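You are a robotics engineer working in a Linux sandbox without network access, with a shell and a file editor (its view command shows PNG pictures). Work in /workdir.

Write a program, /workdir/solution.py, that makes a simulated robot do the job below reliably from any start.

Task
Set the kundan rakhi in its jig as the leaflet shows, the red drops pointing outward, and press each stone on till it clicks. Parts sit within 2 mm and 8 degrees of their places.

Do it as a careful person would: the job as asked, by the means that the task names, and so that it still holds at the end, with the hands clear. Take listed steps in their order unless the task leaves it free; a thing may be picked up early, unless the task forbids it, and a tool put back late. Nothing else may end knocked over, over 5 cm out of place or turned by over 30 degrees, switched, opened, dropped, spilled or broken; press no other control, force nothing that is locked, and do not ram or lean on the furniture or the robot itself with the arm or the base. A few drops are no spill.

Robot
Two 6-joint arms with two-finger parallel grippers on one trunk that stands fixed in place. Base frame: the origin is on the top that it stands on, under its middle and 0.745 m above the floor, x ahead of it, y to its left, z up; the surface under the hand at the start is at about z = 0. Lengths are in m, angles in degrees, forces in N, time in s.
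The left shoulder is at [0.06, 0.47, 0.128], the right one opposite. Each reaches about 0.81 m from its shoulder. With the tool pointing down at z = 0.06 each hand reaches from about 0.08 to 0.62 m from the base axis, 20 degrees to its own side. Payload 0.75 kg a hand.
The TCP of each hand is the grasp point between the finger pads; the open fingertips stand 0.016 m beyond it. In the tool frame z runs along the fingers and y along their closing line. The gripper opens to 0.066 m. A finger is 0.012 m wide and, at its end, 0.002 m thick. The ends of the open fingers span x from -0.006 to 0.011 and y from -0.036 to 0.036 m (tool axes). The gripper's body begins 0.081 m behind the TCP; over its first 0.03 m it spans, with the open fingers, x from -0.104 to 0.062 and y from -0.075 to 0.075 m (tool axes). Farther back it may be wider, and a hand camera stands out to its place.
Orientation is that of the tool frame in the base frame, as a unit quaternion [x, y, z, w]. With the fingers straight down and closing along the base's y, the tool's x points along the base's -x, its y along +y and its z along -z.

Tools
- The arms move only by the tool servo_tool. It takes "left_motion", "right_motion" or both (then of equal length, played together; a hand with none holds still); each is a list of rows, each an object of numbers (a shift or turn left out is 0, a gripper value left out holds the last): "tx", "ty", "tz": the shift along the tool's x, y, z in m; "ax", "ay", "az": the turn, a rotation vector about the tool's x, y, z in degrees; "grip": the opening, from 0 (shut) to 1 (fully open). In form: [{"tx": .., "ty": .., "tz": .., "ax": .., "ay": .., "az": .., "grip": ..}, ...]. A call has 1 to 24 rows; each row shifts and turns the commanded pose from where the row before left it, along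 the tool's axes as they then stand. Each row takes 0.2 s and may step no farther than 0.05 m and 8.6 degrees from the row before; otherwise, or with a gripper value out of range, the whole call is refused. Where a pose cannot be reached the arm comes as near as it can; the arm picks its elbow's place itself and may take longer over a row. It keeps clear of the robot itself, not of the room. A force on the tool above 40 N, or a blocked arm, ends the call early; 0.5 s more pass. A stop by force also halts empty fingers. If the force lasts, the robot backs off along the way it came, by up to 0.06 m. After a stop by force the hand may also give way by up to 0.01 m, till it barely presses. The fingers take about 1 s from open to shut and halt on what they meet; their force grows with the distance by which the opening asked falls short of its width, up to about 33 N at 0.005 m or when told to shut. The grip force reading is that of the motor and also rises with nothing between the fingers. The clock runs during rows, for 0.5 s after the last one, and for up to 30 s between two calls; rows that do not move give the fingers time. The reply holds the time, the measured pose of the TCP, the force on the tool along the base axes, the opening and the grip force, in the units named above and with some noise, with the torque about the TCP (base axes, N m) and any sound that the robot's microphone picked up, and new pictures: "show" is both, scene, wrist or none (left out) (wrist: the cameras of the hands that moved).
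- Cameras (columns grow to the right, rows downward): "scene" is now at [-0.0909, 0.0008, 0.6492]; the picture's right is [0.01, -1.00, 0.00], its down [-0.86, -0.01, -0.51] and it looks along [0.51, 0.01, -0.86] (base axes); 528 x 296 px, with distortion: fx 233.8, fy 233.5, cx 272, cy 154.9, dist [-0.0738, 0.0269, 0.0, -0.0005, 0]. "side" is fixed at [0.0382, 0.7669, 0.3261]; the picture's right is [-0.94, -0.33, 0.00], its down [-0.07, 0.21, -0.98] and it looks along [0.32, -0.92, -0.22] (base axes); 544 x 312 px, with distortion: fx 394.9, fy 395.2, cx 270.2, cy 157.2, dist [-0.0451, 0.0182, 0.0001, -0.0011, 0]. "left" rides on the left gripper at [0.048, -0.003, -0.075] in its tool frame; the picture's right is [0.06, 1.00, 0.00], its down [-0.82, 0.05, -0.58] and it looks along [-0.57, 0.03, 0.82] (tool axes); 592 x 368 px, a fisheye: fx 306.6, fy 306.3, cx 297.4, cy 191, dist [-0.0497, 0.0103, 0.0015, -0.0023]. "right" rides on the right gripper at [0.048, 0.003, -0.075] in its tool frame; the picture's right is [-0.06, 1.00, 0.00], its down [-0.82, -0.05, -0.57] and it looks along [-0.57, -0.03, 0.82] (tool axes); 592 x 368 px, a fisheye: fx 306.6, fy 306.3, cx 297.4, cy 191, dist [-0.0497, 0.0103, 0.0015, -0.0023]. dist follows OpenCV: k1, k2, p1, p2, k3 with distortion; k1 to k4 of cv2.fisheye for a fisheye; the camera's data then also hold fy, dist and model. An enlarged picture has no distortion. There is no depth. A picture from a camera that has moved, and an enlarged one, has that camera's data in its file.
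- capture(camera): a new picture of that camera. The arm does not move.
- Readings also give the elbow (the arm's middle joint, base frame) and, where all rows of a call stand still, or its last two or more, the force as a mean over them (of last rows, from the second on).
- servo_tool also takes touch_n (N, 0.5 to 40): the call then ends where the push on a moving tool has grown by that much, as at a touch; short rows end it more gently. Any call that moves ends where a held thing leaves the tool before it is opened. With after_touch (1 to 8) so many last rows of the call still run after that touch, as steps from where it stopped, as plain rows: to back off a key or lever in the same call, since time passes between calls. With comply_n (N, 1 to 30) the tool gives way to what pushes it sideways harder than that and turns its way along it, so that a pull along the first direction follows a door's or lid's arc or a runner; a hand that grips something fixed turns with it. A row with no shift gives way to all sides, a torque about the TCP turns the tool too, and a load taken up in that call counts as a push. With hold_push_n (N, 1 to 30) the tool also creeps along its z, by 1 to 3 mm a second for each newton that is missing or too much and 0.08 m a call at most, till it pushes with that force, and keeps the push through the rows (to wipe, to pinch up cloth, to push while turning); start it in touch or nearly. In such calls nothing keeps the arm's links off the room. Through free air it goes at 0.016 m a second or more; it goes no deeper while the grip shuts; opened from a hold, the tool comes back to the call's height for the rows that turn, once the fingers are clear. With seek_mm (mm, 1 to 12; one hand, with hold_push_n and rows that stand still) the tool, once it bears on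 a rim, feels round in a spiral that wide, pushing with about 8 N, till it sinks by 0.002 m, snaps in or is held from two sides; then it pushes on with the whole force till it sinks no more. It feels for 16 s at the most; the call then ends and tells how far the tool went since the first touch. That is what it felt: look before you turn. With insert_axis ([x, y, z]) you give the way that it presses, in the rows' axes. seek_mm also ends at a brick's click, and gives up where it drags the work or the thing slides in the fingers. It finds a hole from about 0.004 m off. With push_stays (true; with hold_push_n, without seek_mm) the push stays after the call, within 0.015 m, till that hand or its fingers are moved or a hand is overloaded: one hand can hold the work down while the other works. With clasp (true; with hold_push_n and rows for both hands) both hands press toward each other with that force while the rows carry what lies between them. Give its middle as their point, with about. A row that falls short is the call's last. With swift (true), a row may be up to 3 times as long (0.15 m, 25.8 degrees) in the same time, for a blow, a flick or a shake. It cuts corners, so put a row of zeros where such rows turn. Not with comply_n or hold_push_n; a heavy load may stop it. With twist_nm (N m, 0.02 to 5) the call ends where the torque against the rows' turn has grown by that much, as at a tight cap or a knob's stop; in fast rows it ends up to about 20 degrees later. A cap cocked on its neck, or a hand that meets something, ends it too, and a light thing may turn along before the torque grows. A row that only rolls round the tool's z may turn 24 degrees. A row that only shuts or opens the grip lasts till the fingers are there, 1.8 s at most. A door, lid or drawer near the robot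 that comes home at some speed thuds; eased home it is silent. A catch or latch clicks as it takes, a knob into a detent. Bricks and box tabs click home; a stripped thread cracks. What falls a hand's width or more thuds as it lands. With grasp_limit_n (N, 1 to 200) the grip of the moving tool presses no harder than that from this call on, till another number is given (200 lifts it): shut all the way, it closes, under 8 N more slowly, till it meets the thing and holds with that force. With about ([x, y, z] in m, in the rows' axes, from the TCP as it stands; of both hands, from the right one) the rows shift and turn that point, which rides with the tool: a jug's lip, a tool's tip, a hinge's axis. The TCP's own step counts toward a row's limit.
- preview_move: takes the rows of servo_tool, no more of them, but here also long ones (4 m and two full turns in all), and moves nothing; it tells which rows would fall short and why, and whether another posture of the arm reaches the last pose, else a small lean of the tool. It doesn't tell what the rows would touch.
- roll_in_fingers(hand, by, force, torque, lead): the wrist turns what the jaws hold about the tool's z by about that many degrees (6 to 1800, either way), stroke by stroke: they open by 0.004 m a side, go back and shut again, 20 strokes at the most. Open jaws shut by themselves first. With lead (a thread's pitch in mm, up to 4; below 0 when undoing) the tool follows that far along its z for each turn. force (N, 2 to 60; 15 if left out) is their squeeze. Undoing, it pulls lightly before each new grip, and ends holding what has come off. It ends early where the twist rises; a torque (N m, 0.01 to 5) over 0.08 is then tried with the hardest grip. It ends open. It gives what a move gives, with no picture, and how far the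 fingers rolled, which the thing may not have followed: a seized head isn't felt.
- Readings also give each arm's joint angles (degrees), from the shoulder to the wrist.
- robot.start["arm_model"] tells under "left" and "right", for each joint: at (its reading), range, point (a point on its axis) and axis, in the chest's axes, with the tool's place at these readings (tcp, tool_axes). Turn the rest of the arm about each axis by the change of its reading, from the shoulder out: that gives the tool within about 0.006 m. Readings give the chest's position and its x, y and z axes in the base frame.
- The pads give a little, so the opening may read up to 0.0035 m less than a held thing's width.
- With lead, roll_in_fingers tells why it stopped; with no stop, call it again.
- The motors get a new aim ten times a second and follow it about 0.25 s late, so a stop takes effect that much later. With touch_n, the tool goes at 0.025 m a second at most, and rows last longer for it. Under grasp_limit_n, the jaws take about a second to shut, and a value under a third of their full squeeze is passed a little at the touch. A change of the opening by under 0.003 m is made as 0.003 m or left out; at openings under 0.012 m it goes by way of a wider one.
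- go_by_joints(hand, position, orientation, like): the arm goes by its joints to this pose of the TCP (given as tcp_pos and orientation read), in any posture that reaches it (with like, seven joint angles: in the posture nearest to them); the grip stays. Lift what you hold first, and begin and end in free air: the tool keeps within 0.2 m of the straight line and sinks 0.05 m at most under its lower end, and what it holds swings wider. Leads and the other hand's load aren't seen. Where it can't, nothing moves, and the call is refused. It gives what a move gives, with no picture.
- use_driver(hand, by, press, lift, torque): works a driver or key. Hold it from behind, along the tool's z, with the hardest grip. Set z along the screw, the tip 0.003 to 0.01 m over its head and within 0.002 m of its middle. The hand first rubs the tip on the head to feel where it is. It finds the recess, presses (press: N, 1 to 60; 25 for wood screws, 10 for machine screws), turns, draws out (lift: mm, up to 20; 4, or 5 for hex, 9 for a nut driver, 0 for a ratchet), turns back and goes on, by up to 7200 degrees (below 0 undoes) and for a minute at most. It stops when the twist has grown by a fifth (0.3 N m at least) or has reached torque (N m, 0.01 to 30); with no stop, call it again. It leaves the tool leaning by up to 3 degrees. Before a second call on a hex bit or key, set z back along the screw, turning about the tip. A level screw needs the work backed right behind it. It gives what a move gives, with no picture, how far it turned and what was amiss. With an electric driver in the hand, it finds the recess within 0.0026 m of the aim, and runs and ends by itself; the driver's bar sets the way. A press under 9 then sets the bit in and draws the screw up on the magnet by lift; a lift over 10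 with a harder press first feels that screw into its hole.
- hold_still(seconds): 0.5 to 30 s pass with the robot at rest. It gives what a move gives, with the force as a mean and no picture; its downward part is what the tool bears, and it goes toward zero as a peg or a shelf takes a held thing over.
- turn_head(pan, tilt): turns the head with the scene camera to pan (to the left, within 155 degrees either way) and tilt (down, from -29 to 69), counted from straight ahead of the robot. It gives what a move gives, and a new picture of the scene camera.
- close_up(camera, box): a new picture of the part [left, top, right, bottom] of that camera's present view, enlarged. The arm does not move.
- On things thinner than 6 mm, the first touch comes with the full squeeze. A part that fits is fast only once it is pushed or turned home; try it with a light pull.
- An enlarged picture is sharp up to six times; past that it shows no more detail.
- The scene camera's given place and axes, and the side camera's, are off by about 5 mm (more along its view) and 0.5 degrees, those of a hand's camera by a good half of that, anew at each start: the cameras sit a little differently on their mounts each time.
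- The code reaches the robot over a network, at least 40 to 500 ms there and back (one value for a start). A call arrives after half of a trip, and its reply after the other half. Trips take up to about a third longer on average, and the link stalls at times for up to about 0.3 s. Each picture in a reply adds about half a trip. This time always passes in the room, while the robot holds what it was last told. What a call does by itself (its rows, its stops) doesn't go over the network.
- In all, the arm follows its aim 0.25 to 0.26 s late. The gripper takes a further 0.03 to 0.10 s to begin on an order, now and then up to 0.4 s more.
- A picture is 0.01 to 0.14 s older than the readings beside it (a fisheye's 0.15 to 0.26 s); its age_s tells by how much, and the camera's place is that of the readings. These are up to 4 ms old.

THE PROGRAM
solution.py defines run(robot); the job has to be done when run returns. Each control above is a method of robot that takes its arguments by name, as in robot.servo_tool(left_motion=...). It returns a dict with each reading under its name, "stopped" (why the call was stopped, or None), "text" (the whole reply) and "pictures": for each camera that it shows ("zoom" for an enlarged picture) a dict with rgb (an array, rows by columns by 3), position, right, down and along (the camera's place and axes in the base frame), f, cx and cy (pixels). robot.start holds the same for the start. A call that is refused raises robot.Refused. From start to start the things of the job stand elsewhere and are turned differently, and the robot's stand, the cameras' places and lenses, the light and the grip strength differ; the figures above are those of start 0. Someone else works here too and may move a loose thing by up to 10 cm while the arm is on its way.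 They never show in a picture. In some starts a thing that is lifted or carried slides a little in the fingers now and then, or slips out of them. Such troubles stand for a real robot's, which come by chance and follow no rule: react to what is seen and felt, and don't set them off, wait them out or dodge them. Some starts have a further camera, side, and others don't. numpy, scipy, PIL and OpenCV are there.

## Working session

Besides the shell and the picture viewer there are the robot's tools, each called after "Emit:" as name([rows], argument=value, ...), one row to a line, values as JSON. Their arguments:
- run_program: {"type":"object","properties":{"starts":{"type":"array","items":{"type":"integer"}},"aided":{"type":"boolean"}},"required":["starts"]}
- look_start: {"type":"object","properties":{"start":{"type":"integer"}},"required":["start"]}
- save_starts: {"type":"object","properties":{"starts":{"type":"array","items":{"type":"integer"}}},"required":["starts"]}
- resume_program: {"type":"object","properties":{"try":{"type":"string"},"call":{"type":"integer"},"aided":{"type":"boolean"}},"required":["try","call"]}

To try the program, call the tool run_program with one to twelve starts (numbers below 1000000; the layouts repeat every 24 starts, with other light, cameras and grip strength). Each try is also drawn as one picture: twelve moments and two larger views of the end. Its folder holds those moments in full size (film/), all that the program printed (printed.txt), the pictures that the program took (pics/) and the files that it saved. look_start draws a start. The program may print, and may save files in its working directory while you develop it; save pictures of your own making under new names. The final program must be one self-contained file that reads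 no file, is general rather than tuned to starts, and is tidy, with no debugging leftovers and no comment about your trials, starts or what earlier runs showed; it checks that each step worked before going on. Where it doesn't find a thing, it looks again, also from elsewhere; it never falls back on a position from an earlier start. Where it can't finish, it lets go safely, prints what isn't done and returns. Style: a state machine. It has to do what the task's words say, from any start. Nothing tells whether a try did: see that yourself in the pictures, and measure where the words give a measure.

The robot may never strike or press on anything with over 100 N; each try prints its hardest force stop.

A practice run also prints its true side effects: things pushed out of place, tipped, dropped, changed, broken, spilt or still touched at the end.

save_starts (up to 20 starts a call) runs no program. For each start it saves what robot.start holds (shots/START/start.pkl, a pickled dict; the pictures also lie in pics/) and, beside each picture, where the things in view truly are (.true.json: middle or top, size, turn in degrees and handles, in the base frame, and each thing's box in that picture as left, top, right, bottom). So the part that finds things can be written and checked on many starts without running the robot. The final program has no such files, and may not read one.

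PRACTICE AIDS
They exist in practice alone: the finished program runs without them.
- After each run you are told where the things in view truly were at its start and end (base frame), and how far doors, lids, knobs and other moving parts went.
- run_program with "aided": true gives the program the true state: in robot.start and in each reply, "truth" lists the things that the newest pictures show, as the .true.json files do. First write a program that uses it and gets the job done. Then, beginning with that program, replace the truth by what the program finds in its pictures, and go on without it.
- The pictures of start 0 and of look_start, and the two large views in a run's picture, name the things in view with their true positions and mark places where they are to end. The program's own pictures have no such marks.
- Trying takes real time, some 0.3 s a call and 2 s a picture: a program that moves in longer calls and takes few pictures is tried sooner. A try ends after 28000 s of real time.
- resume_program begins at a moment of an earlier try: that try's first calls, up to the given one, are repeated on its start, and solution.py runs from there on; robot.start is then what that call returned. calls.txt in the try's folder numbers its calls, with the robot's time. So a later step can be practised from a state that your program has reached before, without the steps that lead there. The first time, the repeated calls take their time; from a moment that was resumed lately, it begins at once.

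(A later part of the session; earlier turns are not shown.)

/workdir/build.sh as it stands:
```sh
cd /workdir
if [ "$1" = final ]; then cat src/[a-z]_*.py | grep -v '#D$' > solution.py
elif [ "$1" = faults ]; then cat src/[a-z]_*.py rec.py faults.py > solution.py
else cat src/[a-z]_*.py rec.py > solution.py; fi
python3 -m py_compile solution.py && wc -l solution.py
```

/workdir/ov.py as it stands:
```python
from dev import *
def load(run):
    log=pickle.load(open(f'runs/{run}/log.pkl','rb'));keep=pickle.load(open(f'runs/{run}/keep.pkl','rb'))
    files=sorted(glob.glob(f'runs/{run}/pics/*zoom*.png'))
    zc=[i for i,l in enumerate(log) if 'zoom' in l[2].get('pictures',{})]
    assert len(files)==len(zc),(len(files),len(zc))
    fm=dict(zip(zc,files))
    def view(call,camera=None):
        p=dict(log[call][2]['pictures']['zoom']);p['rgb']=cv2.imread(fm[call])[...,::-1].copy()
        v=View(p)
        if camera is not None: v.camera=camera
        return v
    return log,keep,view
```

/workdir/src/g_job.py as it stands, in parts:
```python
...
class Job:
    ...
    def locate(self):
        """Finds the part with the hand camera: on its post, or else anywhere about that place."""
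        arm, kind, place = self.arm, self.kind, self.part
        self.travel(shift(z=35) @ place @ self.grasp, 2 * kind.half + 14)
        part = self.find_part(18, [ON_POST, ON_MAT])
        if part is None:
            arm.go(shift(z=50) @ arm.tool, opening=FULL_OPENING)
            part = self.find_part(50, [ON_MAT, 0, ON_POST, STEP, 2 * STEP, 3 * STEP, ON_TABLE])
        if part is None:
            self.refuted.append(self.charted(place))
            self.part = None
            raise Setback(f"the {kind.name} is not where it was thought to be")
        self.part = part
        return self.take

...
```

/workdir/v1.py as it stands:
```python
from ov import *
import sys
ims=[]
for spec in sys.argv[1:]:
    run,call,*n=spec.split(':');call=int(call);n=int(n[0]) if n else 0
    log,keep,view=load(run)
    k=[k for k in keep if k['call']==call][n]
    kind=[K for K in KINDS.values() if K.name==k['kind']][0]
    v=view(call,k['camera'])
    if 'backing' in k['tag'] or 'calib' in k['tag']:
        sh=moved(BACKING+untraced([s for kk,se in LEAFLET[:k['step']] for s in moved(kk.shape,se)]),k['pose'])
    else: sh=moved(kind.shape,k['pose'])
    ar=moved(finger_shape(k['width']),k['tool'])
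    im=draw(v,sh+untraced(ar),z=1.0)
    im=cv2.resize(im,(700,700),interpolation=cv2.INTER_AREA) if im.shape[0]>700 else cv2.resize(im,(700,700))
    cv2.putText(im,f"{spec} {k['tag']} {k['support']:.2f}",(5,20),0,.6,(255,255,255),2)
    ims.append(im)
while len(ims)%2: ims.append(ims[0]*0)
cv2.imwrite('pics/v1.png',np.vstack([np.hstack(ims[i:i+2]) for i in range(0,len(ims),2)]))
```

View /workdir/runs/029_start0/film.png

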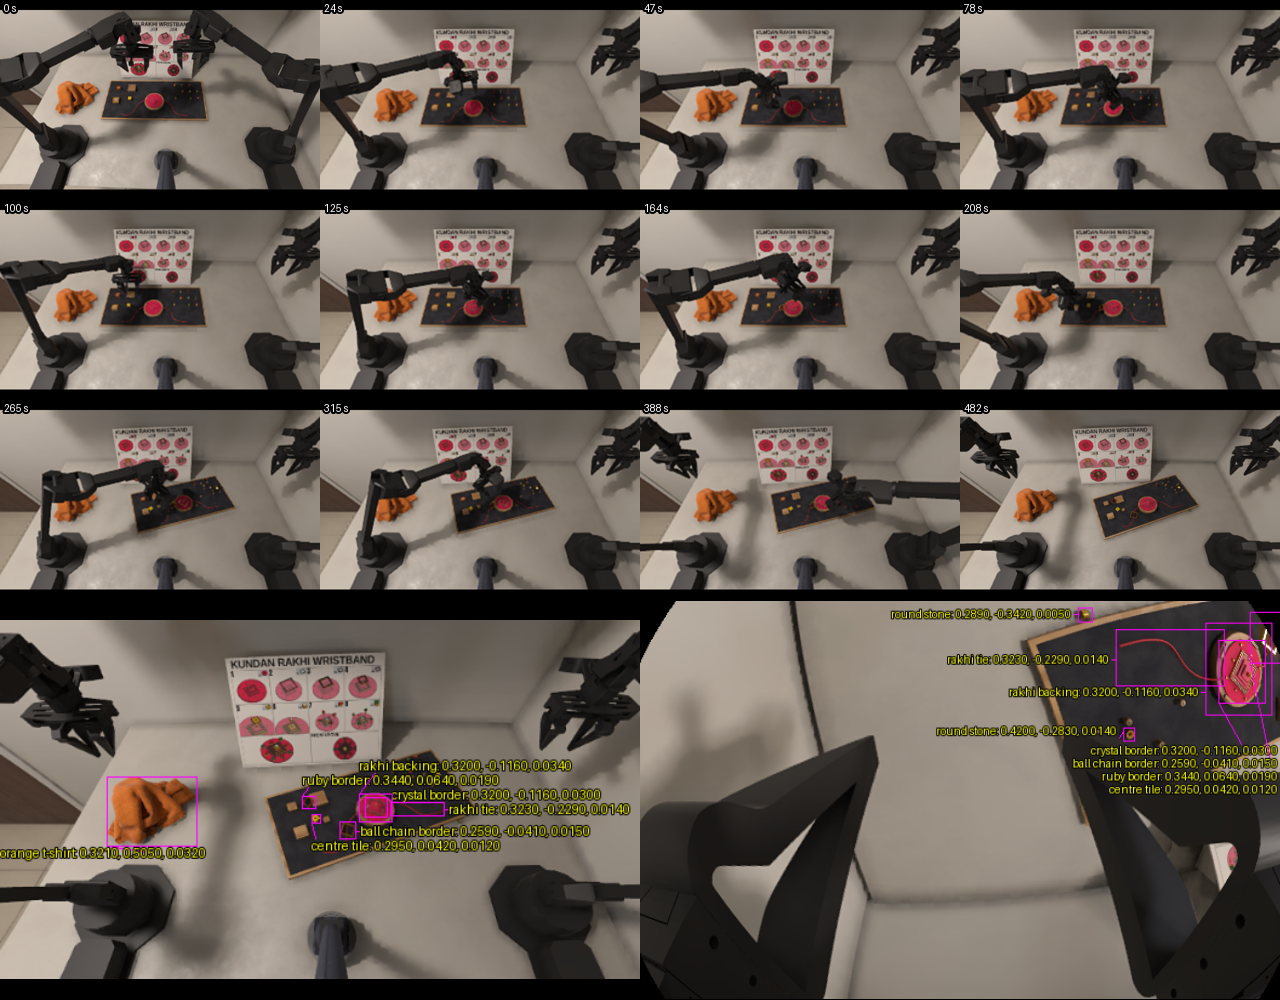

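```bash
cd /workdir && python3 v1.py 029_start0:93:6 029_start0:108:0 029_start0:129:1 029_start0:132 && cp pics/v1.png pics/v1a.png; for s in 5 9 4; do echo == $s; awk '/FAULT/{f=1} f' runs/029_start$s/notes.txt | grep -vE "creep|settled|calibrate|fingers \[" | cut -c1-150 | awk '/ locate \[/{ if ($(NF-1)+0 < 0.3) next } {print}' | head -130; done
```

```text
== 5
[50 88s] FAULT seat 0.49
[57 99s]    bring/bring/held [ 1.72  2.85 -0.88  0.04 -1.18 -0.34] 0.1 56
[58 99s]    bring/bring/held [ 0.19  6.4  -2.17  0.99  0.46 -0.92] 0.12 57
[58 99s] SETBACK the crystal border is not seen in the fingers
[58 99s] recover 0 crystal border
[61 105s] locate 0 crystal border
[65 109s]    locate [-3.52 -1.94 -0.09  0.04  0.01 -0.21] 0.39 89
[65 109s]    locate [-1.4   0.17  0.54  0.38  0.44  0.08] 0.82 218
[65 109s] take 0 crystal border
[67 114s]    take/correct_part [-0.18 -0.4  -0.41  0.1   0.02  0.14] 0.65 597
[70 117s]    take/correct_part [-0.04 -0.23  0.06  0.06  0.01 -0.02] 0.62 566
[71 119s]    width -1.2 sunk -0.1
[71 119s] bring 0 crystal border
[74 125s]    bring/bring/held [-0.17 -0.44 -0.15  0.09 -0.47 -0.17] 0.8 679
[75 125s]    bring/bring/backing [ 0.77 -0.1   0.21  0.03  0.04 -0.13] 0.95 191
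[80 130s]    bring/bring/held [-0.37 -0.66 -0.11 -0.12 -0.02 -0.09] 0.78 709
[80 130s]    hover [-0.53 -0.53  6.17 -0.32  0.1   0.06]
[80 130s] lower 0 crystal border
[90 138s]    lowered [-0.2   0.38  2.96 -0.27  0.3   0.08] -3.5
[90 138s] release 0 crystal border
[93 143s] inspect 0 crystal border
[95 144s]    inspect/seated/backing [-0.31  0.24 -0.06  0.09 -0.02  0.09] 0.93 302
[96 144s]    inspect/seated [-0.25 -0.04 -0.11  0.03  0.12 -0.12] 0.71 659
[96 144s]    SEATED [0.2  0.12]
[96 144s] choose 1 ball chain border
[96 144s]   plan left 0.3 0.2 [306.42 176.25  22.15] tilt 4
[96 144s] locate 1 ball chain border
[98 148s]    locate [-4.68 -4.14  0.46  0.04 -0.12  0.06] 0.85 223
[98 148s] take 1 ball chain border
[100 150s]    take/correct_part [-0.09 -0.2  -0.34 -0.19  0.05 -0.08] 0.74 350
[104 154s]    take/correct_part [-0.    0.01 -0.56 -0.18 -0.07  0.06] 0.7 334
[105 156s]    width -1.1 sunk 0.4
[105 156s] bring 1 ball chain border
[108 161s]    bring/bring/held [ 0.11 -0.07  0.44  0.27 -0.07  0.  ] 0.67 266
[109 161s]    bring/bring/backing [-0.44  0.15 -0.11  0.04 -0.05  0.08] 0.91 243
[113 165s]    bring/bring/held [ 0.2   0.37  0.52  0.41 -0.65  0.08] 0.72 249
[113 165s]    hover [ 0.42 -0.08  6.25  0.92 -0.83  0.15]
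[113 165s] lower 1 ball chain border
[119 171s]    lowered [-0.37 -0.35  1.58  0.7  -0.64  0.24] 0.0
[119 171s] release 1 ball chain border
[122 175s] inspect 1 ball chain border
[123 175s]    inspect/seated/backing [ 0.28 -0.01  0.08  0.08 -0.05 -0.06] 0.91 292
[124 175s]    inspect/seated [ 0.81 -0.3  -0.07 -0.2   0.04  0.18] 0.6 224
[124 175s]    SEATED [0.85 0.18]
[124 175s] choose 2 ruby border
[124 175s]   plan left 0.3 0.6 [389.71 176.41  22.12] tilt 4
[124 175s] locate 2 ruby border
[126 180s]    locate [-6.19 -3.19  0.94 -0.13  0.04  0.01] 0.87 369
[126 180s] take 2 ruby border
[128 182s]    take/correct_part [ 0.17  0.06 -0.15 -0.31 -0.07 -0.03] 0.83 732
[132 185s]    take/correct_part [ 0.2  -0.3  -0.07 -0.14 -0.09 -0.01] 0.79 692
[133 188s]    width -1.2 sunk 0.0
[133 188s] bring 2 ruby border
[133 188s] FAULT seat 0.64
[140 199s]    bring/bring/held [ 0.21  1.59  0.97 -0.97  1.37 -0.16] 0.18 79
[141 199s]    bring/bring/held [-2.47  5.62 -1.59  0.38  5.48 -1.62] 0.2 69
[141 199s] SETBACK the ruby border is not seen in the fingers
[141 199s] recover 2 ruby border
[144 204s] locate 2 ruby border
[148 208s]    locate [-1.64 -1.23  3.66 -1.32 -0.21 -0.03] 0.82 134
[148 208s] take 2 ruby border
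[150 213s]    take/correct_part [ 0.18  0.18  2.21  0.31  0.   -0.01] 0.67 487
[155 218s]    take/correct_part [ 0.18 -0.06  0.87  0.28 -0.18 -0.02] 0.66 468
[156 220s] SETBACK the fingers did not close on the ruby border
[156 220s] recover 2 ruby border
[158 223s] SETBACK stopped in row 3 (left hand): the held thing left the tool; the commanded pose is now the measured one
[158 223s] recover 2 ruby border
[158 223s] locate 2 ruby border
[162 227s]    locate [-2.97 -0.7  -0.05  0.02 -0.01 -0.69] 0.4 60
[162 227s]    locate [ 0.96  0.39  4.23 -0.1   1.71  0.27] 0.67 124
[162 227s] take 2 ruby border
[165 236s]    take/correct_part [ 0.63  0.07  1.73  0.03 -0.21 -0.07] 0.69 593
[172 242s]    take/correct_part [-0.41  0.09  0.88 -0.07 -0.28  0.04] 0.68 545
[173 244s] SETBACK the fingers did not close on the ruby border
[173 244s] recover 2 ruby border
[176 248s] locate 2 ruby border
[180 253s]    locate [ 0.34  0.51  0.51  0.17 -0.42  0.09] 0.6 80
[180 253s]    locate [ 0.49  0.66  0.77  0.01 -0.06  0.3 ] 0.41 55
[180 253s]    locate [ 0.72  0.55 -2.3   0.22 -0.13  0.26] 0.57 81
[180 253s]    locate [ 0.62  0.11 -0.22  0.02 -0.44  0.16] 0.62 92
[180 253s]    locate [ 0.94  0.11 -2.42  0.27 -0.53  0.15] 0.65 91
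[180 253s]    locate [-1.32 -1.23 -0.    0.   -0.02  0.82] 0.31 29
[180 253s] take 2 ruby border
[183 264s]    take/correct_part [-0.14 -0.25 -1.13  0.39 -0.25 -0.05] 0.64 545
[192 273s]    take/correct_part [-0.3   0.14 -0.56  0.31 -0.35 -0.05] 0.63 535
[193 275s]    width -1.2 sunk -0.8
[195 277s]    take/correct_part [-0.4   0.08 -0.46  0.18 -0.22  0.31] 0.69 555
[199 280s]    take/correct_part [-0.08 -0.04  0.16  0.2  -0.12  0.  ] 0.67 537
[200 282s]    width -1.2 sunk 0.0
[200 282s] bring 2 ruby border
[204 294s]    bring/bring/held [-0.14  0.2  -0.32  0.01 -0.81  0.27] 0.69 515
[205 294s]    bring/bring/backing [-0.62  0.26 -0.09 -0.06 -0.22  0.79] 0.94 241
[209 298s]    bring/bring/held [-0.46  0.29 -0.26  0.06  0.32  0.  ] 0.68 553
[209 298s]    hover [-0.73  0.24  5.48 -0.25  0.58 -0.01]
[209 298s] lower 2 ruby border
[214 303s]    lowered [ 0.19 -0.12  1.6  -0.36  0.3   0.13] -0.1
[214 303s] release 2 ruby border
[217 307s] inspect 2 ruby border
[219 309s]    inspect/seated/backing [-0.04 -0.06  0.3  -0.05 -0.24 -0.04] 0.9 276
[220 309s]    inspect/seated [ 0.03  0.02 -0.22 -0.13 -0.    0.07] 0.66 525
[220 309s]    SEATED [0.04 0.07]
[220 309s] choose 3 centre tile
[220 309s]   plan left 0.3 1.2 [318.15 102.79  22.33] tilt 4
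[220 309s] locate 3 centre tile
[223 316s]    locate [-3.68 -3.71 -0.62 -0.01 -0.04 -0.81] 0.98 393
[223 316s] take 3 centre tile
[225 318s]    take/correct_part [ 0.24 -0.3   0.58 -0.35  0.03  0.02] 0.87 699
[233 326s]    take/correct_part [ 0.09  0.13 -0.51 -0.26 -0.11  0.02] 0.86 691
[234 328s]    width -0.6 sunk -0.1
[234 328s] bring 3 centre tile
[234 328s] FAULT moved 0.34
[235 329s] FAULT moved by [-50.04  -4.69]
[242 340s] locate 3 centre tile
[246 344s]    locate [-50.1   -0.64  -0.27  -0.09   0.06   0.52] 0.89 155
[246 344s] take 3 centre tile
[248 347s]    take/correct_part [ 0.37 -0.23 -0.27 -0.29 -0.    0.14] 0.86 692
[252 351s]    take/correct_part [ 0.22  0.25  0.02 -0.22 -0.14  0.  ] 0.84 672
[253 353s]    width -0.6 sunk 0.6
[253 353s] bring 3 centre tile
[256 358s]    bring/bring/held [ 0.4  -0.05  0.29  0.27 -0.    0.27] 0.85 541
[257 358s]    bring/bring/backing [ 0.29  0.27 -0.16  0.05  0.06  0.03] 0.89 216
[260 361s]    bring/bring/held [ 0.62  0.    0.11 -0.26 -0.19  0.03] 0.81 486
[260 361s]    hover [ 0.29 -0.24  9.43  0.36 -0.34 -0.02]
[260 361s] lower 3 centre tile
[266 366s]    lowered [-0.11 -0.08  1.05  0.09 -0.21  0.07] 0.0
[266 366s] release 3 centre tile
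[269 371s] inspect 3 centre tile
[270 371s]    inspect/seated/backing [ 0.08 -0.08  0.03  0.08  0.   -0.06] 0.82 262
[271 371s]    inspect/seated [ 0.36  0.05 -0.54 -0.03  0.01  0.16] 0.92 603
[271 371s]    SEATED [0.38 0.16]
== 9
[49 88s] FAULT way 0.99
[56 101s]    bring/bring/held [-1.61 -0.81 -0.37 -0.01 -0.01  0.7 ] 0.05 38
[57 101s]    bring/bring/held [-1.25 -2.2  -0.61  2.64  2.13 -0.25] 0.07 42
[57 101s] SETBACK the crystal border is not seen in the fingers
[57 101s] recover 0 crystal border
[60 108s] locate 0 crystal border
[64 112s]    locate [ 6.08 -5.78  0.1   0.01 -0.03 48.82] 0.3 60
[64 112s]    locate [ 7.53 -2.79 -3.43  1.2  -0.66 45.67] 0.41 109
[64 112s]    locate [ 5.75 -4.18 -0.16  0.07 -0.07 47.65] 0.4 92
[64 112s]    locate [ 5.38 -1.05  4.46  0.62  0.33 47.93] 0.36 104
[64 112s]    locate [ 5.24 -1.24  1.92  0.16 -0.27 47.82] 0.36 112
[64 112s]    locate [ 4.66 -1.72 -0.19 -0.63 -0.28 46.21] 0.34 107
[64 112s] take 0 crystal border
[66 116s]    take/correct_part [ 0.31  2.41 -0.58 -0.02  0.06  0.12] 0.18 99
[66 116s] SETBACK the crystal border is not between the fingers
[66 116s] recover 0 crystal border
[66 116s] locate 0 crystal border
[70 121s]    locate [-0.81  1.14  3.18  1.75  1.32  0.86] 0.63 183
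[70 121s]    locate [-1.35  1.07  0.71  2.04  1.16  0.83] 0.62 180
[70 121s]    locate [-1.93  1.04 -2.34  2.38  1.3   0.91] 0.65 206
[70 121s]    locate [-2.38  0.8  -3.81  1.53  0.81  0.72] 0.58 184
[70 121s] take 0 crystal border
[72 126s]    take/correct_part [ 0.08 -0.89  1.77  0.7  -0.1  -0.39] 0.2 213
[72 126s] SETBACK the crystal border is not between the fingers
[72 126s] recover 0 crystal border
[72 126s] locate 0 crystal border
[74 129s]    locate [-1.45  0.55  0.9   0.04  0.17  1.52] 0.32 202
[76 131s]    locate [ 2.83 -0.55  0.26 -0.    0.05 -1.24] 0.32 68
[76 131s]    locate [ 0.27  0.04 -0.39  5.89 -0.15 -0.7 ] 0.51 160
[76 131s]    locate [-1.23  0.02 -0.24  0.16 -0.01  0.77] 0.45 120
[76 131s]    locate [ 0.16 -0.87  0.04  1.31 -0.31 -1.45] 0.4 118
[76 131s]    locate [ 0.22 -1.3   1.77  0.22 -0.08 -0.56] 0.55 169
[76 131s]    locate [ 0.27  1.99 -0.12 -0.71  0.12 -0.83] 0.39 126
[76 131s]    locate [ 0.61 -1.74 -0.27  0.12  0.01 -0.82] 0.31 56
[76 131s] take 0 crystal border
[79 140s]    take/correct_part [ 0.41  0.55 -0.56  0.25  0.02 -0.15] 0.2 211
[79 140s] SETBACK the crystal border is not between the fingers
[79 140s] recover 0 crystal border
[79 140s] locate 0 crystal border
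[83 144s]    locate [ 0.61  2.95  5.96  1.71 -0.05 -0.14] 0.51 132
[83 144s]    locate [-4.61  2.45  0.68  0.14 -0.02  0.38] 0.35 75
[83 144s]    locate [ 0.51  3.37  3.44  1.39 -0.07 -0.13] 0.5 125
[83 144s]    locate [ 0.47  0.58  0.15  3.2  -0.02  0.36] 0.74 192
[83 144s] take 0 crystal border
[86 156s]    take/correct_part [-0.21 -0.6  -0.03  0.37 -0.69 -1.33] 0.25 270
[86 156s] SETBACK the crystal border is not between the fingers
[86 156s] recover 0 crystal border
[86 156s] locate 0 crystal border
[90 160s]    locate [-1.14 -0.62  3.15  2.08 -0.39 -0.87] 0.63 173
[90 160s]    locate [ 0.66 -2.94  0.24 -0.04  0.01 83.41] 0.31 80
[90 160s]    locate [-0.62 -0.55  0.15  2.08 -0.3  -0.86] 0.61 168
[90 160s]    locate [-0.08 -0.5  -2.72  2.03 -0.58 -0.87] 0.62 171
[90 160s]    locate [ 0.44 -0.48 -5.11  1.84 -0.99 -0.97] 0.61 171
[90 160s] take 0 crystal border
[93 169s]    take/correct_part [ 0.24  1.31 -0.66  0.22  0.09  0.11] 0.29 273
[93 169s] SETBACK the crystal border is not between the fingers
[93 169s] recover 0 crystal border
[93 169s] locate 0 crystal border
[97 173s]    locate [-0.32  0.28  1.69  2.32  1.26  2.37] 0.5 169
[97 173s]    locate [-1.24  0.25 -1.18  2.35  1.01  2.31] 0.49 162
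[97 173s]    locate [-2.1   0.2  -3.55  3.15  1.29  1.99] 0.52 169
[97 173s]    locate [-2.24 -0.19 -3.    2.34  0.25  1.49] 0.43 149
[97 173s] take 0 crystal border
[99 180s]    take/correct_part [-0.12  1.53 -0.52  0.22 -0.23  0.1 ] 0.21 208
[99 180s] SETBACK the crystal border is not between the fingers
[99 180s] recover 0 crystal border
[99 180s] locate 0 crystal border
[103 184s]    locate [-2.08  0.01  0.7  -0.1  -0.04  0.36] 0.3 81
[103 184s]    locate [ 0.58  0.42  7.3   2.58  0.4  -1.52] 0.55 192
[103 184s]    locate [-0.99 -0.19 -0.66  0.27 -0.01 -0.28] 0.33 101
[103 184s]    locate [ 0.63 -0.5   4.23  2.67  0.48 -1.56] 0.54 190
[103 184s]    locate [ 0.82  2.56  1.49 -0.13  0.29 -1.61] 0.4 155
[103 184s]    locate [ 0.87  1.62 -1.48  0.34  0.18 -1.4 ] 0.41 154
[103 184s] take 0 crystal border
[105 188s]    take/correct_part [ 0.16  0.04 -0.07  1.02 -0.02  0.06] 0.23 258
[105 188s] SETBACK the crystal border is not between the fingers
[105 188s] recover 0 crystal border
[105 188s] locate 0 crystal border
[107 190s]    locate [-1.84  1.96  0.56  0.1   0.22  2.08] 0.33 184
[109 192s]    locate [-2.67  0.46  0.2  -0.03 -0.01 -1.11] 0.33 50
[109 192s]    locate [-0.51  0.87 -1.56  0.58  0.09  1.46] 0.48 87
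[109 192s]    locate [ 1.67  1.05 -0.17  0.04  0.02 -1.15] 0.37 71
[109 192s]    locate [-0.39  0.48 -3.55  0.91 -0.26  1.6 ] 0.45 87
[109 192s]    locate [ 0.07 -0.23  1.62  0.37  0.14 -0.42] 0.53 114
[109 192s]    locate [ 0.09 -0.79 -1.18  0.56  0.18 -0.42] 0.54 113
[109 192s]    locate [-3.38 -0.89  0.07  0.01 -0.04  1.49] 0.37 43
[109 192s] take 0 crystal border
[112 201s]    take/correct_part [0.37 0.19 0.1  0.47 0.13 0.41] 0.24 264
[112 201s] SETBACK the crystal border is not between the fingers
[112 201s] recover 0 crystal border
[112 201s] locate 0 crystal border
[116 205s]    locate [-2.76  2.99  0.13  0.01  0.    0.78] 0.3 43
[116 205s]    locate [0.04 0.4  4.54 1.48 0.3  0.29] 0.79 171
[116 205s] take 0 crystal border
[118 210s]    take/correct_part [0.22 0.05 1.03 0.61 0.53 1.05] 0.28 310
[118 210s] SETBACK the crystal border is not between the fingers
[118 210s] recover 0 crystal border
[118 210s] locate 0 crystal border
[122 214s]    locate [-2.51 -2.31 -0.03  0.02  0.    2.9 ] 0.34 51
[122 214s]    locate [ 0.61 -0.04  2.98  1.27  1.44  1.33] 0.61 120
[122 214s]    locate [-1.93 -0.05  0.44  0.01  0.02 -1.34] 0.34 62
[122 214s]    locate [ 0.06 -0.02  0.23  1.47  1.2   1.23] 0.6 121
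[122 214s]    locate [-0.43 -0.23 -2.17  1.57  0.97  1.19] 0.6 120
[122 214s]    locate [-0.91 -0.34 -4.7   1.26  0.68  1.26] 0.56 120
[122 214s]    locate [-3.7  -2.84  0.02  0.04 -0.01  3.06] 0.33 38
[122 214s] take 0 crystal border
[124 220s]    take/correct_part [ 0.81  0.78 -1.27 -0.07 -0.12 -0.31] 0.17 157
[124 220s] SETBACK the crystal border is not between the fingers
[124 220s] recover 0 crystal border
[124 220s] locate 0 crystal border
[128 225s]    locate [ 0.56 -0.52  3.98  3.96 -0.23 -1.32] 0.57 215
[128 225s]    locate [ 0.41  0.09  3.34  4.97 -0.83 -1.34] 0.63 218
[128 225s]    locate [ 0.37  0.96  0.47  4.69 -0.7  -1.33] 0.59 206
[128 225s]    locate [ 0.35  1.87 -2.61  4.75 -0.67 -1.33] 0.6 215
[128 225s] take 0 crystal border
[131 236s]    take/correct_part [-0.24 -0.39  0.52  0.43  0.35  0.34] 0.25 276
[131 236s] SETBACK the crystal border is not between the fingers
[131 236s] finish 0 crystal border
== 4
[56 108s] FAULT moved 0.08
[60 115s]    bring/bring/held [-0.02  0.12 -0.08 -0.1  -0.23  0.19] 0.69 611
[61 115s]    bring/bring/backing [ 0.21  0.03  0.1  -0.26  0.2   0.01] 0.85 176
[65 120s]    bring/bring/held [-0.24  0.22 -0.46  0.11 -0.05 -0.08] 0.74 679
[65 120s]    hover [ 0.29 -0.16  5.84  0.11 -0.31 -0.36]
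[65 120s] lower 0 crystal border
[68 123s]    lowered [ 0.53  0.39  2.1   0.05 -0.43 -0.28] 3.9
[68 123s] release 0 crystal border
[71 128s] inspect 0 crystal border
[72 128s]    inspect/seated/backing [-0.05 -0.01 -0.24 -0.19  0.02  0.06] 0.85 276
[73 128s]    inspect/seated [ 0.33  0.56  0.13  0.29 -0.08 -0.26] 0.66 633
[73 128s]    SEATED [0.63 0.26]
[73 128s] choose 1 ball chain border
[73 128s]   plan right 0.6 0.0 [252.04  71.25  19.15] tilt 8
[73 128s] locate 1 ball chain border
[75 133s]    locate [-0.14  2.95 -1.52 -0.13 -0.06 -0.14] 0.61 160
[75 133s]    locate [ 0.74  1.74  2.23  0.46 -0.26  0.29] 0.74 191
[75 133s] take 1 ball chain border
[77 135s]    take/correct_part [-0.61 -0.74  1.56 -0.44 -0.12 -0.48] 0.64 311
[81 140s]    take/correct_part [ 0.31  0.4   1.06 -0.33 -0.1  -0.3 ] 0.48 226
[82 142s]    width -1.3 sunk 3.7
[84 144s]    take/correct_part [ 0.53 -0.44  0.93  0.72  0.1  -0.5 ] 0.53 250
[87 148s]    take/correct_part [-0.28 -0.63 -0.03  0.99  0.17  0.08] 0.55 256
[88 150s]    width -1.3 sunk 0.6
[88 150s] bring 1 ball chain border
[88 150s] FAULT seat 0.3
[95 163s]    bring/bring/held [ 1.14 -2.44 -0.35  0.83  1.94 -0.07] 0.18 48
[96 163s]    bring/bring/held [  2.48  -1.36  -0.88   2.93 -11.17  -0.25] 0.22 39
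[96 163s] SETBACK the ball chain border is not seen in the fingers
[96 163s] recover 1 ball chain border
[99 169s] locate 1 ball chain border
[101 171s]    locate [ 1.16 -0.87  0.48  0.06 -0.07 -0.65] 0.34 87
[101 171s]    locate [-0.27  0.51 -0.31 -0.12 -0.02 -0.55] 0.32 78
[103 174s]    locate [ 0.53 -1.12 -0.08  0.06 -0.01 -0.77] 0.48 95
[103 174s]    locate [ 2.36 -5.66  6.25  0.43 -0.48 -0.4 ] 0.6 124
[103 174s]    locate [ 1.24 -2.2   0.11  0.02  0.01 -0.45] 0.3 60
[103 174s]    locate [ 2.39 -4.58  3.19  0.32 -0.33 -0.37] 0.63 134
[103 174s]    locate [ 2.45 -3.52  0.19  0.17 -0.26 -0.35] 0.62 130
[103 174s]    locate [ 2.5  -2.43 -2.92  0.06 -0.31 -0.35] 0.6 119
[103 174s]    locate [-0.54 -0.17 -0.    0.03 -0.03 -0.65] 0.35 66
[103 174s] take 1 ball chain border
[105 180s]    take/correct_part [-0.49 -1.04 -0.03  0.02  0.29 -0.01] 0.36 142
[105 180s] SETBACK the ball chain border is not between the fingers
[105 180s] recover 1 ball chain border
[105 180s] locate 1 ball chain border
[107 183s]    locate [ 0.48  0.51 -0.16 -0.03  0.1   0.35] 0.45 117
[107 183s]    locate [ 1.48  1.99 -1.01  0.07  0.02  0.66] 0.38 97
[107 183s] take 1 ball chain border
[109 188s]    take/correct_part [0. 0. 0. 0. 0. 0.] 0.0 0
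[109 188s] SETBACK the ball chain border is not between the fingers
[109 188s] recover 1 ball chain border
[109 188s] locate 1 ball chain border
[111 191s]    locate [3.12 3.24 2.29 0.1  0.04 0.3 ] 0.32 97
[113 194s]    locate [ 2.59  4.86 -0.15 -0.   -0.01 -0.54] 0.38 71
[113 194s]    locate [ 4.31  1.49  6.79  0.22 -0.15 -0.48] 0.62 128
[113 194s]    locate [ 3.4   3.47  0.14  0.03 -0.   -0.25] 0.36 67
[113 194s]    locate [ 4.4   0.82  4.36  0.64 -0.39 -0.63] 0.69 130
[113 194s] take 1 ball chain border
[115 200s]    take/correct_part [ 0.38 -0.49 -1.74  0.46 -0.07  0.06] 0.41 167
[120 205s]    take/correct_part [ 0.8   0.23 -1.62  0.43 -0.01  0.03] 0.4 164
[121 207s]    width -1.3 sunk -0.3
[121 207s] bring 1 ball chain border
[124 213s]    bring/bring/held [-0.55  0.67  1.02  6.1  -0.64 -0.04] 0.8 298
[126 215s]    bring/bring/held [-0.37  0.01  0.37  0.6   0.32  0.06] 0.74 250
[127 215s]    bring/bring/backing [ 0.17 -0.06  0.18 -0.14  0.16 -0.16] 0.85 216
[140 230s]    bring/bring/held [ 0.24  0.11 -0.19 -0.04 -0.31  0.05] 0.82 312
[140 230s]    hover [-0.39 -0.18  5.09 -0.39 -0.31 -0.24]
[140 230s] lower 1 ball chain border
[144 235s]    lowered [-0.06  0.21  2.51 -0.46 -0.44 -0.31] 6.8
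[144 235s] release 1 ball chain border
[147 240s] inspect 1 ball chain border
[149 242s]    inspect/seated/backing [ 0.06  0.52 -0.05 -0.18 -0.02  0.3 ] 0.82 269
[150 242s]    inspect/seated [ 0.68 -0.6  -0.01  0.    0.05  1.19] 0.36 135
[152 244s]    inspect/seated/backing [ 0.07  0.13 -0.04 -0.1   0.09 -0.1 ] 0.89 251
[153 244s]    inspect/seated [ 0.1  -0.37  0.18 -0.57 -0.2  -0.18] 0.63 252
[153 244s]    SEATED [0.39 0.18]
[153 244s] choose 2 ruby border
[153 244s]   plan right 2.7 0.0 [333.35  71.89  19.24] tilt 16
[153 244s] locate 2 ruby border
[155 249s]    locate [ 0.27  1.87 -0.06  0.08  0.03 -0.13] 0.66 264
[155 249s] take 2 ruby border
[157 251s]    take/correct_part [ 0.01  0.09  0.04  0.13 -0.32 -0.12] 0.63 513
[160 254s]    take/correct_part [ 0.09 -0.09 -0.5  -0.06 -0.22  0.06] 0.62 482
[161 256s]    width -1.4 sunk -1.3
[163 258s]    take/correct_part [ 0.17  0.16 -0.12 -0.31 -0.34 -0.17] 0.62 486
[175 273s]    take/correct_part [-0.06 -0.2   0.08 -0.26 -0.36 -0.03] 0.63 501
[176 275s]    width -1.4 sunk -0.2
[176 275s] bring 2 ruby border
[179 281s]    bring/bring/held [ 0.08 -0.36  0.14 -0.42 -0.31  0.01] 0.68 401
[180 281s]    bring/bring/backing [ 0.21  0.01 -0.04 -0.39  0.06 -0.14] 0.87 199
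[184 286s]    bring/bring/held [-0.24 -0.03  0.11 -0.02  0.12  0.02] 0.62 376
[184 286s]    hover [-0.14 -0.09  6.53  0.2  -0.13  0.25]
[184 286s] lower 2 ruby border
[188 290s]    lowered [ 0.4  -0.42  1.47 -0.05 -0.3   0.17] 5.1
[188 290s] release 2 ruby border
[191 295s] inspect 2 ruby border
[192 295s]    inspect/seated/backing [ 0.25 -0.2  -0.09 -0.37  0.   -0.07] 0.91 303
[193 295s]    inspect/seated [ 0.34  0.18 -0.04  0.2   0.09  0.41] 0.72 451
[193 295s]    SEATED [0.37 0.41]
[193 295s] choose 3 centre tile
[193 295s]   plan right 0.0 0.1 [265.23  -0.84  19.11] tilt 0
[193 295s] locate 3 centre tile
[195 300s]    locate [-1.83  1.67 -0.1   0.13 -0.17  0.11] 0.84 351
[195 300s] take 3 centre tile
[197 302s]    take/correct_part [-0.05 -0.06  0.06 -0.19 -0.04 -0.05] 0.65 529
[201 306s]    take/correct_part [ 0.2  -0.11  0.04 -0.15 -0.11  0.03] 0.57 465
[202 309s]    width -0.7 sunk 0.2
[202 309s] bring 3 centre tile
[205 313s]    bring/bring/held [-0.11 -0.29 -0.42 -0.17 -0.14 -0.06] 0.78 481
[206 313s]    bring/bring/backing [-0.32 -0.2  -0.01 -0.13 -0.06  0.36] 0.81 191
[210 318s]    bring/bring/held [ 0.    0.22 -0.36  0.28 -0.02  0.04] 0.78 484
[210 318s]    hover [-0.15  0.47  9.08  0.32 -0.13 -0.29]
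[210 318s] lower 3 centre tile
[215 324s]    lowered [ 0.47  0.51  1.33  0.24 -0.13 -0.37] 4.3
[215 324s] release 3 centre tile
[218 329s] inspect 3 centre tile
[219 329s]    inspect/seated/backing [ 0.22 -0.17  0.   -0.18 -0.08 -0.  ] 0.74 227
[220 329s]    inspect/seated [ 0.37  0.47 -0.46 -0.01 -0.06 -0.26] 0.82 542
[220 329s]    SEATED [0.51 0.26]
[220 329s] choose 4 white stone
[220 329s]   plan right 0.0 0.7 [ 309.9  -320.08   19.11] tilt 0
[220 329s] locate 4 white stone
[222 333s]    locate [-0.59 -1.63  1.3   0.05 -0.18 -0.13] 0.91 128
[222 333s] take 4 white stone
[224 335s]    take/correct_part [-0.11  0.04  0.17 -0.02 -0.22 -0.16] 0.89 259
[232 345s]    take/correct_part [ 0.18 -0.23 -0.25 -0.1  -0.12 -0.15] 0.79 260
[233 347s]    width -1.1 sunk -0.2
[233 347s] bring 4 white stone
[233 347s] FAULT seat 0.04
[240 358s]    bring/bring/held [-0.  0.  0.  0.  0.  0.] 0.0 0
```

View /workdir/pics/v1a.png

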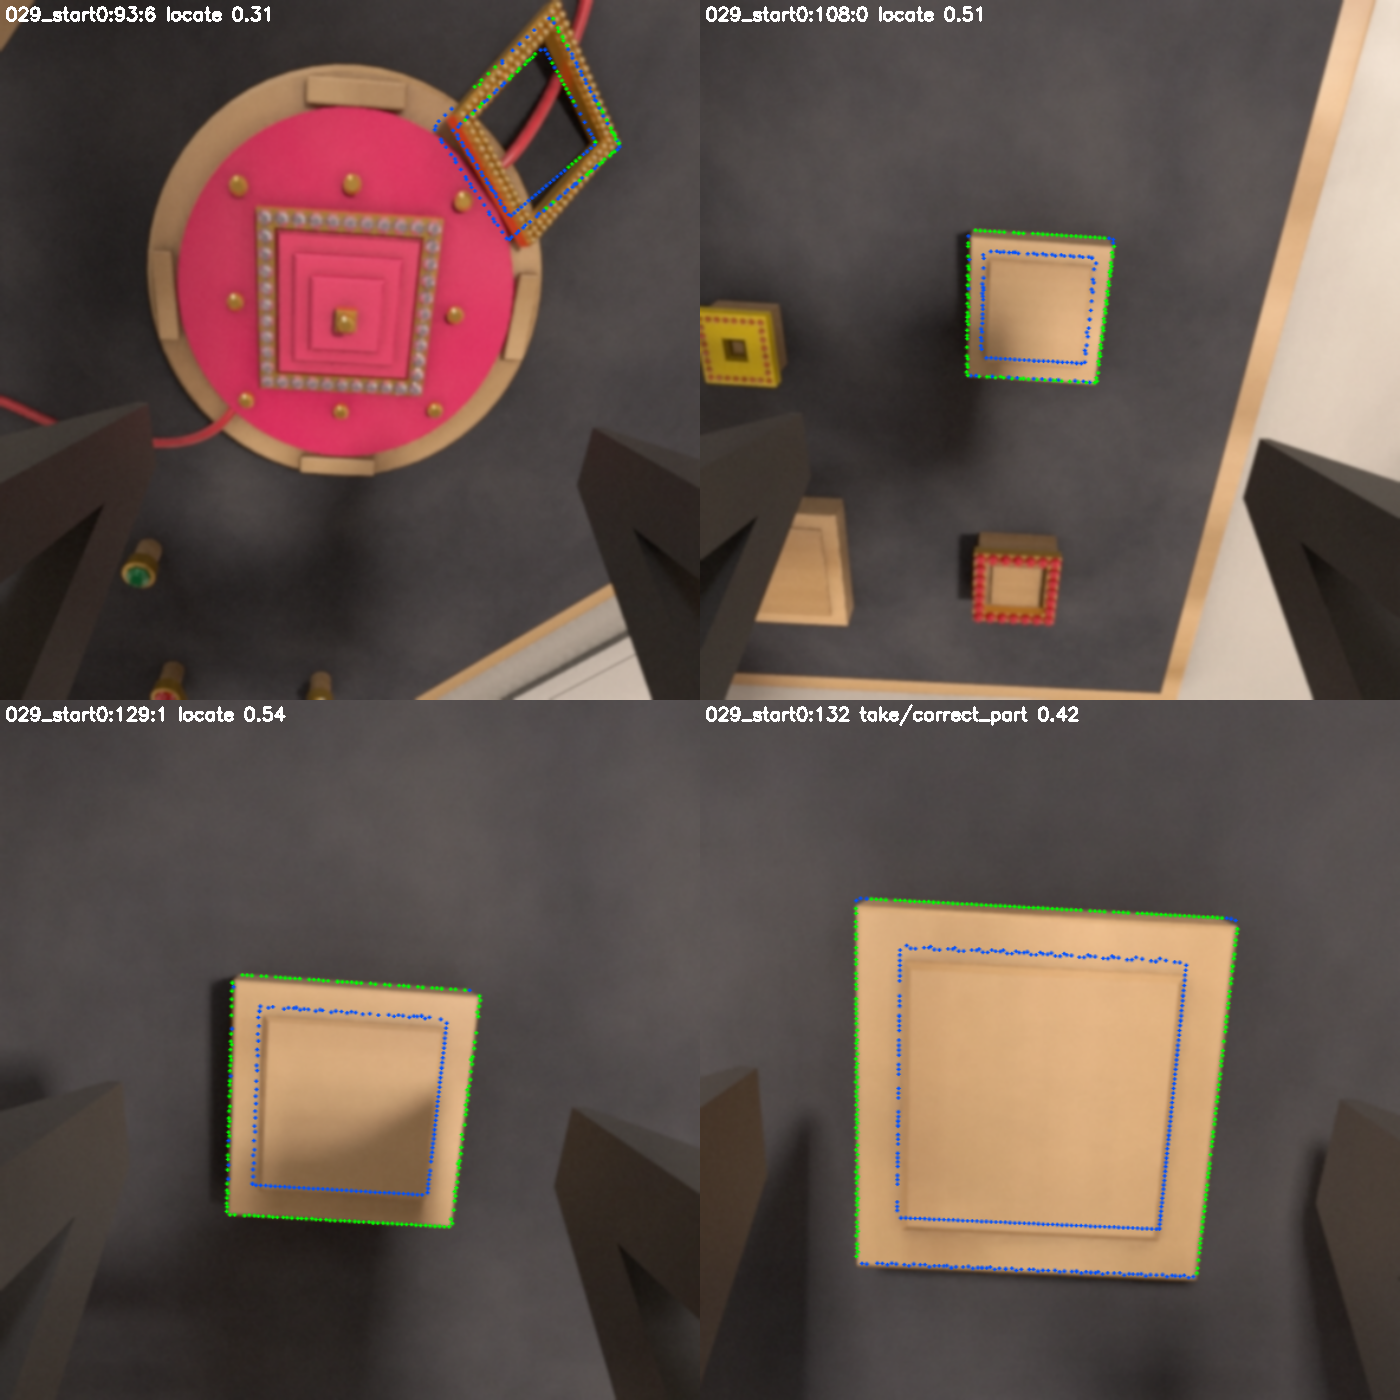

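```bash
cd /workdir && sed -i 's/part = self.find_part(18, \[ON_POST, ON_MAT\])/part = self.find_part(18, [ON_POST])/' src/g_job.py && sh build.sh; for s in 5 4; do echo == $s; awk '/FAULT/{n++} /white/{w=1} w' runs/029_start$s/notes.txt | awk '/FAULT/{f=1} f' | grep -vE "creep|settled|calibrate|fingers \[|recover|choose|survey" | cut -c1-130 | awk '/ locate \[/{ if ($(NF-1)+0 < 0.35) next } {print}' | head -40; done; python3 - <<'EOF'
import pickle
for s in (5,4,9):
    keep=pickle.load(open(f'/workdir/runs/029_start{s}/keep.pkl','rb'))
    print(s,sorted({k['call'] for k in keep if k['tag']=='locate'}))
EOF
```

```text
1444 solution.py
== 5
[310 453s] FAULT way 0.72
[317 463s]    bring/bring/held [0. 0. 0. 0. 0. 0.] 0.0 0
[318 463s]    bring/bring/held [0. 0. 0. 0. 0. 0.] 0.0 0
[318 463s] SETBACK the white stone is not seen in the fingers
[321 468s] locate 4 white stone
[325 472s] SETBACK the white stone is not where it was thought to be
[332 478s]   jig [303.54 -38.14  19.  ] 30
[332 478s]   plan right 0.0 10.1 [ 360.99 -229.13   19.5 ] tilt 0
[332 478s] locate 4 white stone
[336 486s]    locate [43.52 -3.27  0.19  0.02  0.02 10.89] 0.92 33
[336 486s]    locate [-1.08 36.13 -2.18 -0.27 -0.4  32.62] 0.71 49
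[336 486s]    locate [-1.79 37.22  0.17  0.02 -0.04  0.3 ] 0.75 53
[336 486s]    locate [-0.78 35.67 -3.18 -0.24 -0.75  5.47] 0.74 55
[336 486s]    locate [-0.43 35.23 -4.29 -0.28 -0.79  6.88] 0.69 50
[336 486s]    locate [ -0.85  34.04  -2.01   0.08  -0.5  -13.8 ] 0.53 40
[336 486s]    locate [45.52 -3.57  0.11  0.01  0.05  7.27] 0.72 26
[336 486s] SETBACK the white stone is not where it was thought to be
[343 490s]   jig [303.5  -38.22  19.  ] 31
[343 490s]   plan right 0.0 18.0 [ 319.79 -230.81   19.5 ] tilt 0
[343 490s] locate 4 white stone
[346 500s]    locate [-4.89 -0.09 -0.21 -0.13  0.08 -1.87] 0.67 102
[346 500s]    locate [-5.27  0.39  0.13 -0.07 -0.02 40.58] 0.46 65
[348 501s]    locate [-5.34  0.25  0.18 -0.04 -0.02 -1.53] 0.75 45
[348 501s]    locate [-4.88  0.77 -1.46  0.17 -0.64  4.28] 0.51 35
[348 501s]    locate [-5.1   0.38 -0.1  -0.05 -0.02  0.66] 0.65 44
[348 501s]    locate [ -4.83 -37.13  -3.27  -0.02  -0.14  31.63] 0.45 40
[348 501s]    locate [43.42 43.07  0.11 -0.04  0.01 -8.79] 0.59 22
[348 501s] SETBACK the white stone is not where it was thought to be
[355 508s]   jig [303.49 -38.25  19.  ] 29
[355 508s]   plan right 0.1 18.0 [ 364.5  -271.32   19.5 ] tilt 0
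[355 508s] locate 4 white stone
[357 515s]    locate [-6.7  -0.44 -0.56 -0.09 -0.02  2.4 ] 0.72 108
[357 515s]    locate [-7.28 -0.66  0.54 -0.01 -0.01 -0.19] 0.37 53
[359 517s]    locate [-7.22 -0.77  0.27  0.07  0.02  0.26] 0.61 37
[359 517s]    locate [-5.92 -1.3  -3.09 -0.46 -0.15 24.32] 0.69 48
[359 517s]    locate [-6.58 -0.7   0.16  0.01  0.01  5.76] 0.76 51
[359 517s]    locate [-5.9  -1.02 -2.05 -0.33 -0.28 13.96] 0.71 50
[359 517s]    locate [-46.75  -0.43  -3.    -0.07  -0.14 -20.62] 0.57 52
[359 517s]    locate [-45.69  -0.01  -1.81  -0.27   0.03 -28.73] 0.53 49
[359 517s] SETBACK the white stone is not where it was thought to be
== 4
[233 347s] FAULT seat 0.04
[240 358s]    bring/bring/held [-0.  0.  0.  0.  0.  0.] 0.0 0
[241 358s]    bring/bring/held [-0.  0.  0.  0.  0.  0.] 0.0 0
[241 358s] SETBACK the white stone is not seen in the fingers
[244 364s] locate 4 white stone
[248 368s] SETBACK the white stone is not where it was thought to be
[255 375s]   jig [ 247.03 -134.     19.  ] 29
[255 375s]   plan right 0.0 12.5 [262.39  -1.02  19.11] tilt 0
[255 375s] locate 4 white stone
[259 385s]    locate [-19.36  53.97   0.16  -0.09   0.13  -0.33] 0.4 14
[259 385s]    locate [ 0.22 58.08  0.25 -0.1  -0.    9.73] 0.48 13
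[259 385s] take 4 white stone
[261 389s]    take/correct_part [-3.42  1.17 -1.14  0.   -0.01  0.11] 0.04 13
[261 389s] SETBACK the white stone is not between the fingers
[261 389s] locate 4 white stone
[265 394s] SETBACK the white stone is not where it was thought to be
[272 401s]   jig [ 246.97 -133.99   19.  ] 29
[272 401s]   plan right 0.0 7.6 [ 389.37 -289.43   19.11] tilt 0
[272 401s] locate 4 white stone
[277 413s]    locate [-38.74 -33.5    0.11  -0.02  -0.    -8.06] 0.45 35
[277 413s]    locate [-35.32 -30.23  -2.13   0.26   0.1   -5.95] 0.58 48
[277 413s]    locate [-33.04 -28.94  -1.87  -0.02  -0.13  36.24] 0.36 32
[277 413s]    locate [-40.79 -35.59   0.04   0.02   0.    10.73] 0.44 32
[277 413s] SETBACK the white stone is not where it was thought to be
[284 420s]   jig [ 247.   -133.94   19.  ] 29
[284 420s]   plan right 1.0 9.6 [  64.6  -479.22   19.11] tilt 8
[284 420s] locate 4 white stone
[285 426s] SETBACK the arm fell short
[285 426s] locate 4 white stone
[286 428s] SETBACK the arm fell short
[286 428s] locate 4 white stone
[287 429s] SETBACK the arm fell short
[287 429s] locate 4 white stone
[288 431s] SETBACK the arm fell short
[288 431s] locate 4 white stone
[289 432s] SETBACK the arm fell short
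[289 432s] locate 4 white stone
[290 434s] SETBACK the arm fell short
[290 434s] locate 4 white stone
[291 435s] SETBACK the arm fell short
5 [39, 63, 65, 98, 126, 146, 148, 160, 162, 178, 180, 223, 244, 246, 302, 323, 325, 334, 336, 346, 348, 357, 359, 369, 371, 382, 384, 394, 396, 407, 409, 419, 421, 430, 432, 441, 443]
4 [39, 75, 101, 103, 107, 111, 113, 155, 195, 222, 246, 248, 257, 259, 263, 265, 275, 277]
9 [37, 62, 64, 68, 70, 74, 76, 81, 83, 88, 90, 95, 97, 101, 103, 107, 109, 114, 116, 120, 122, 126, 128]
```

```bash
cd /workdir && python3 v1.py 029_start5:325 029_start4:246 029_start4:248 029_start9:66
```

```text
(no output)
```

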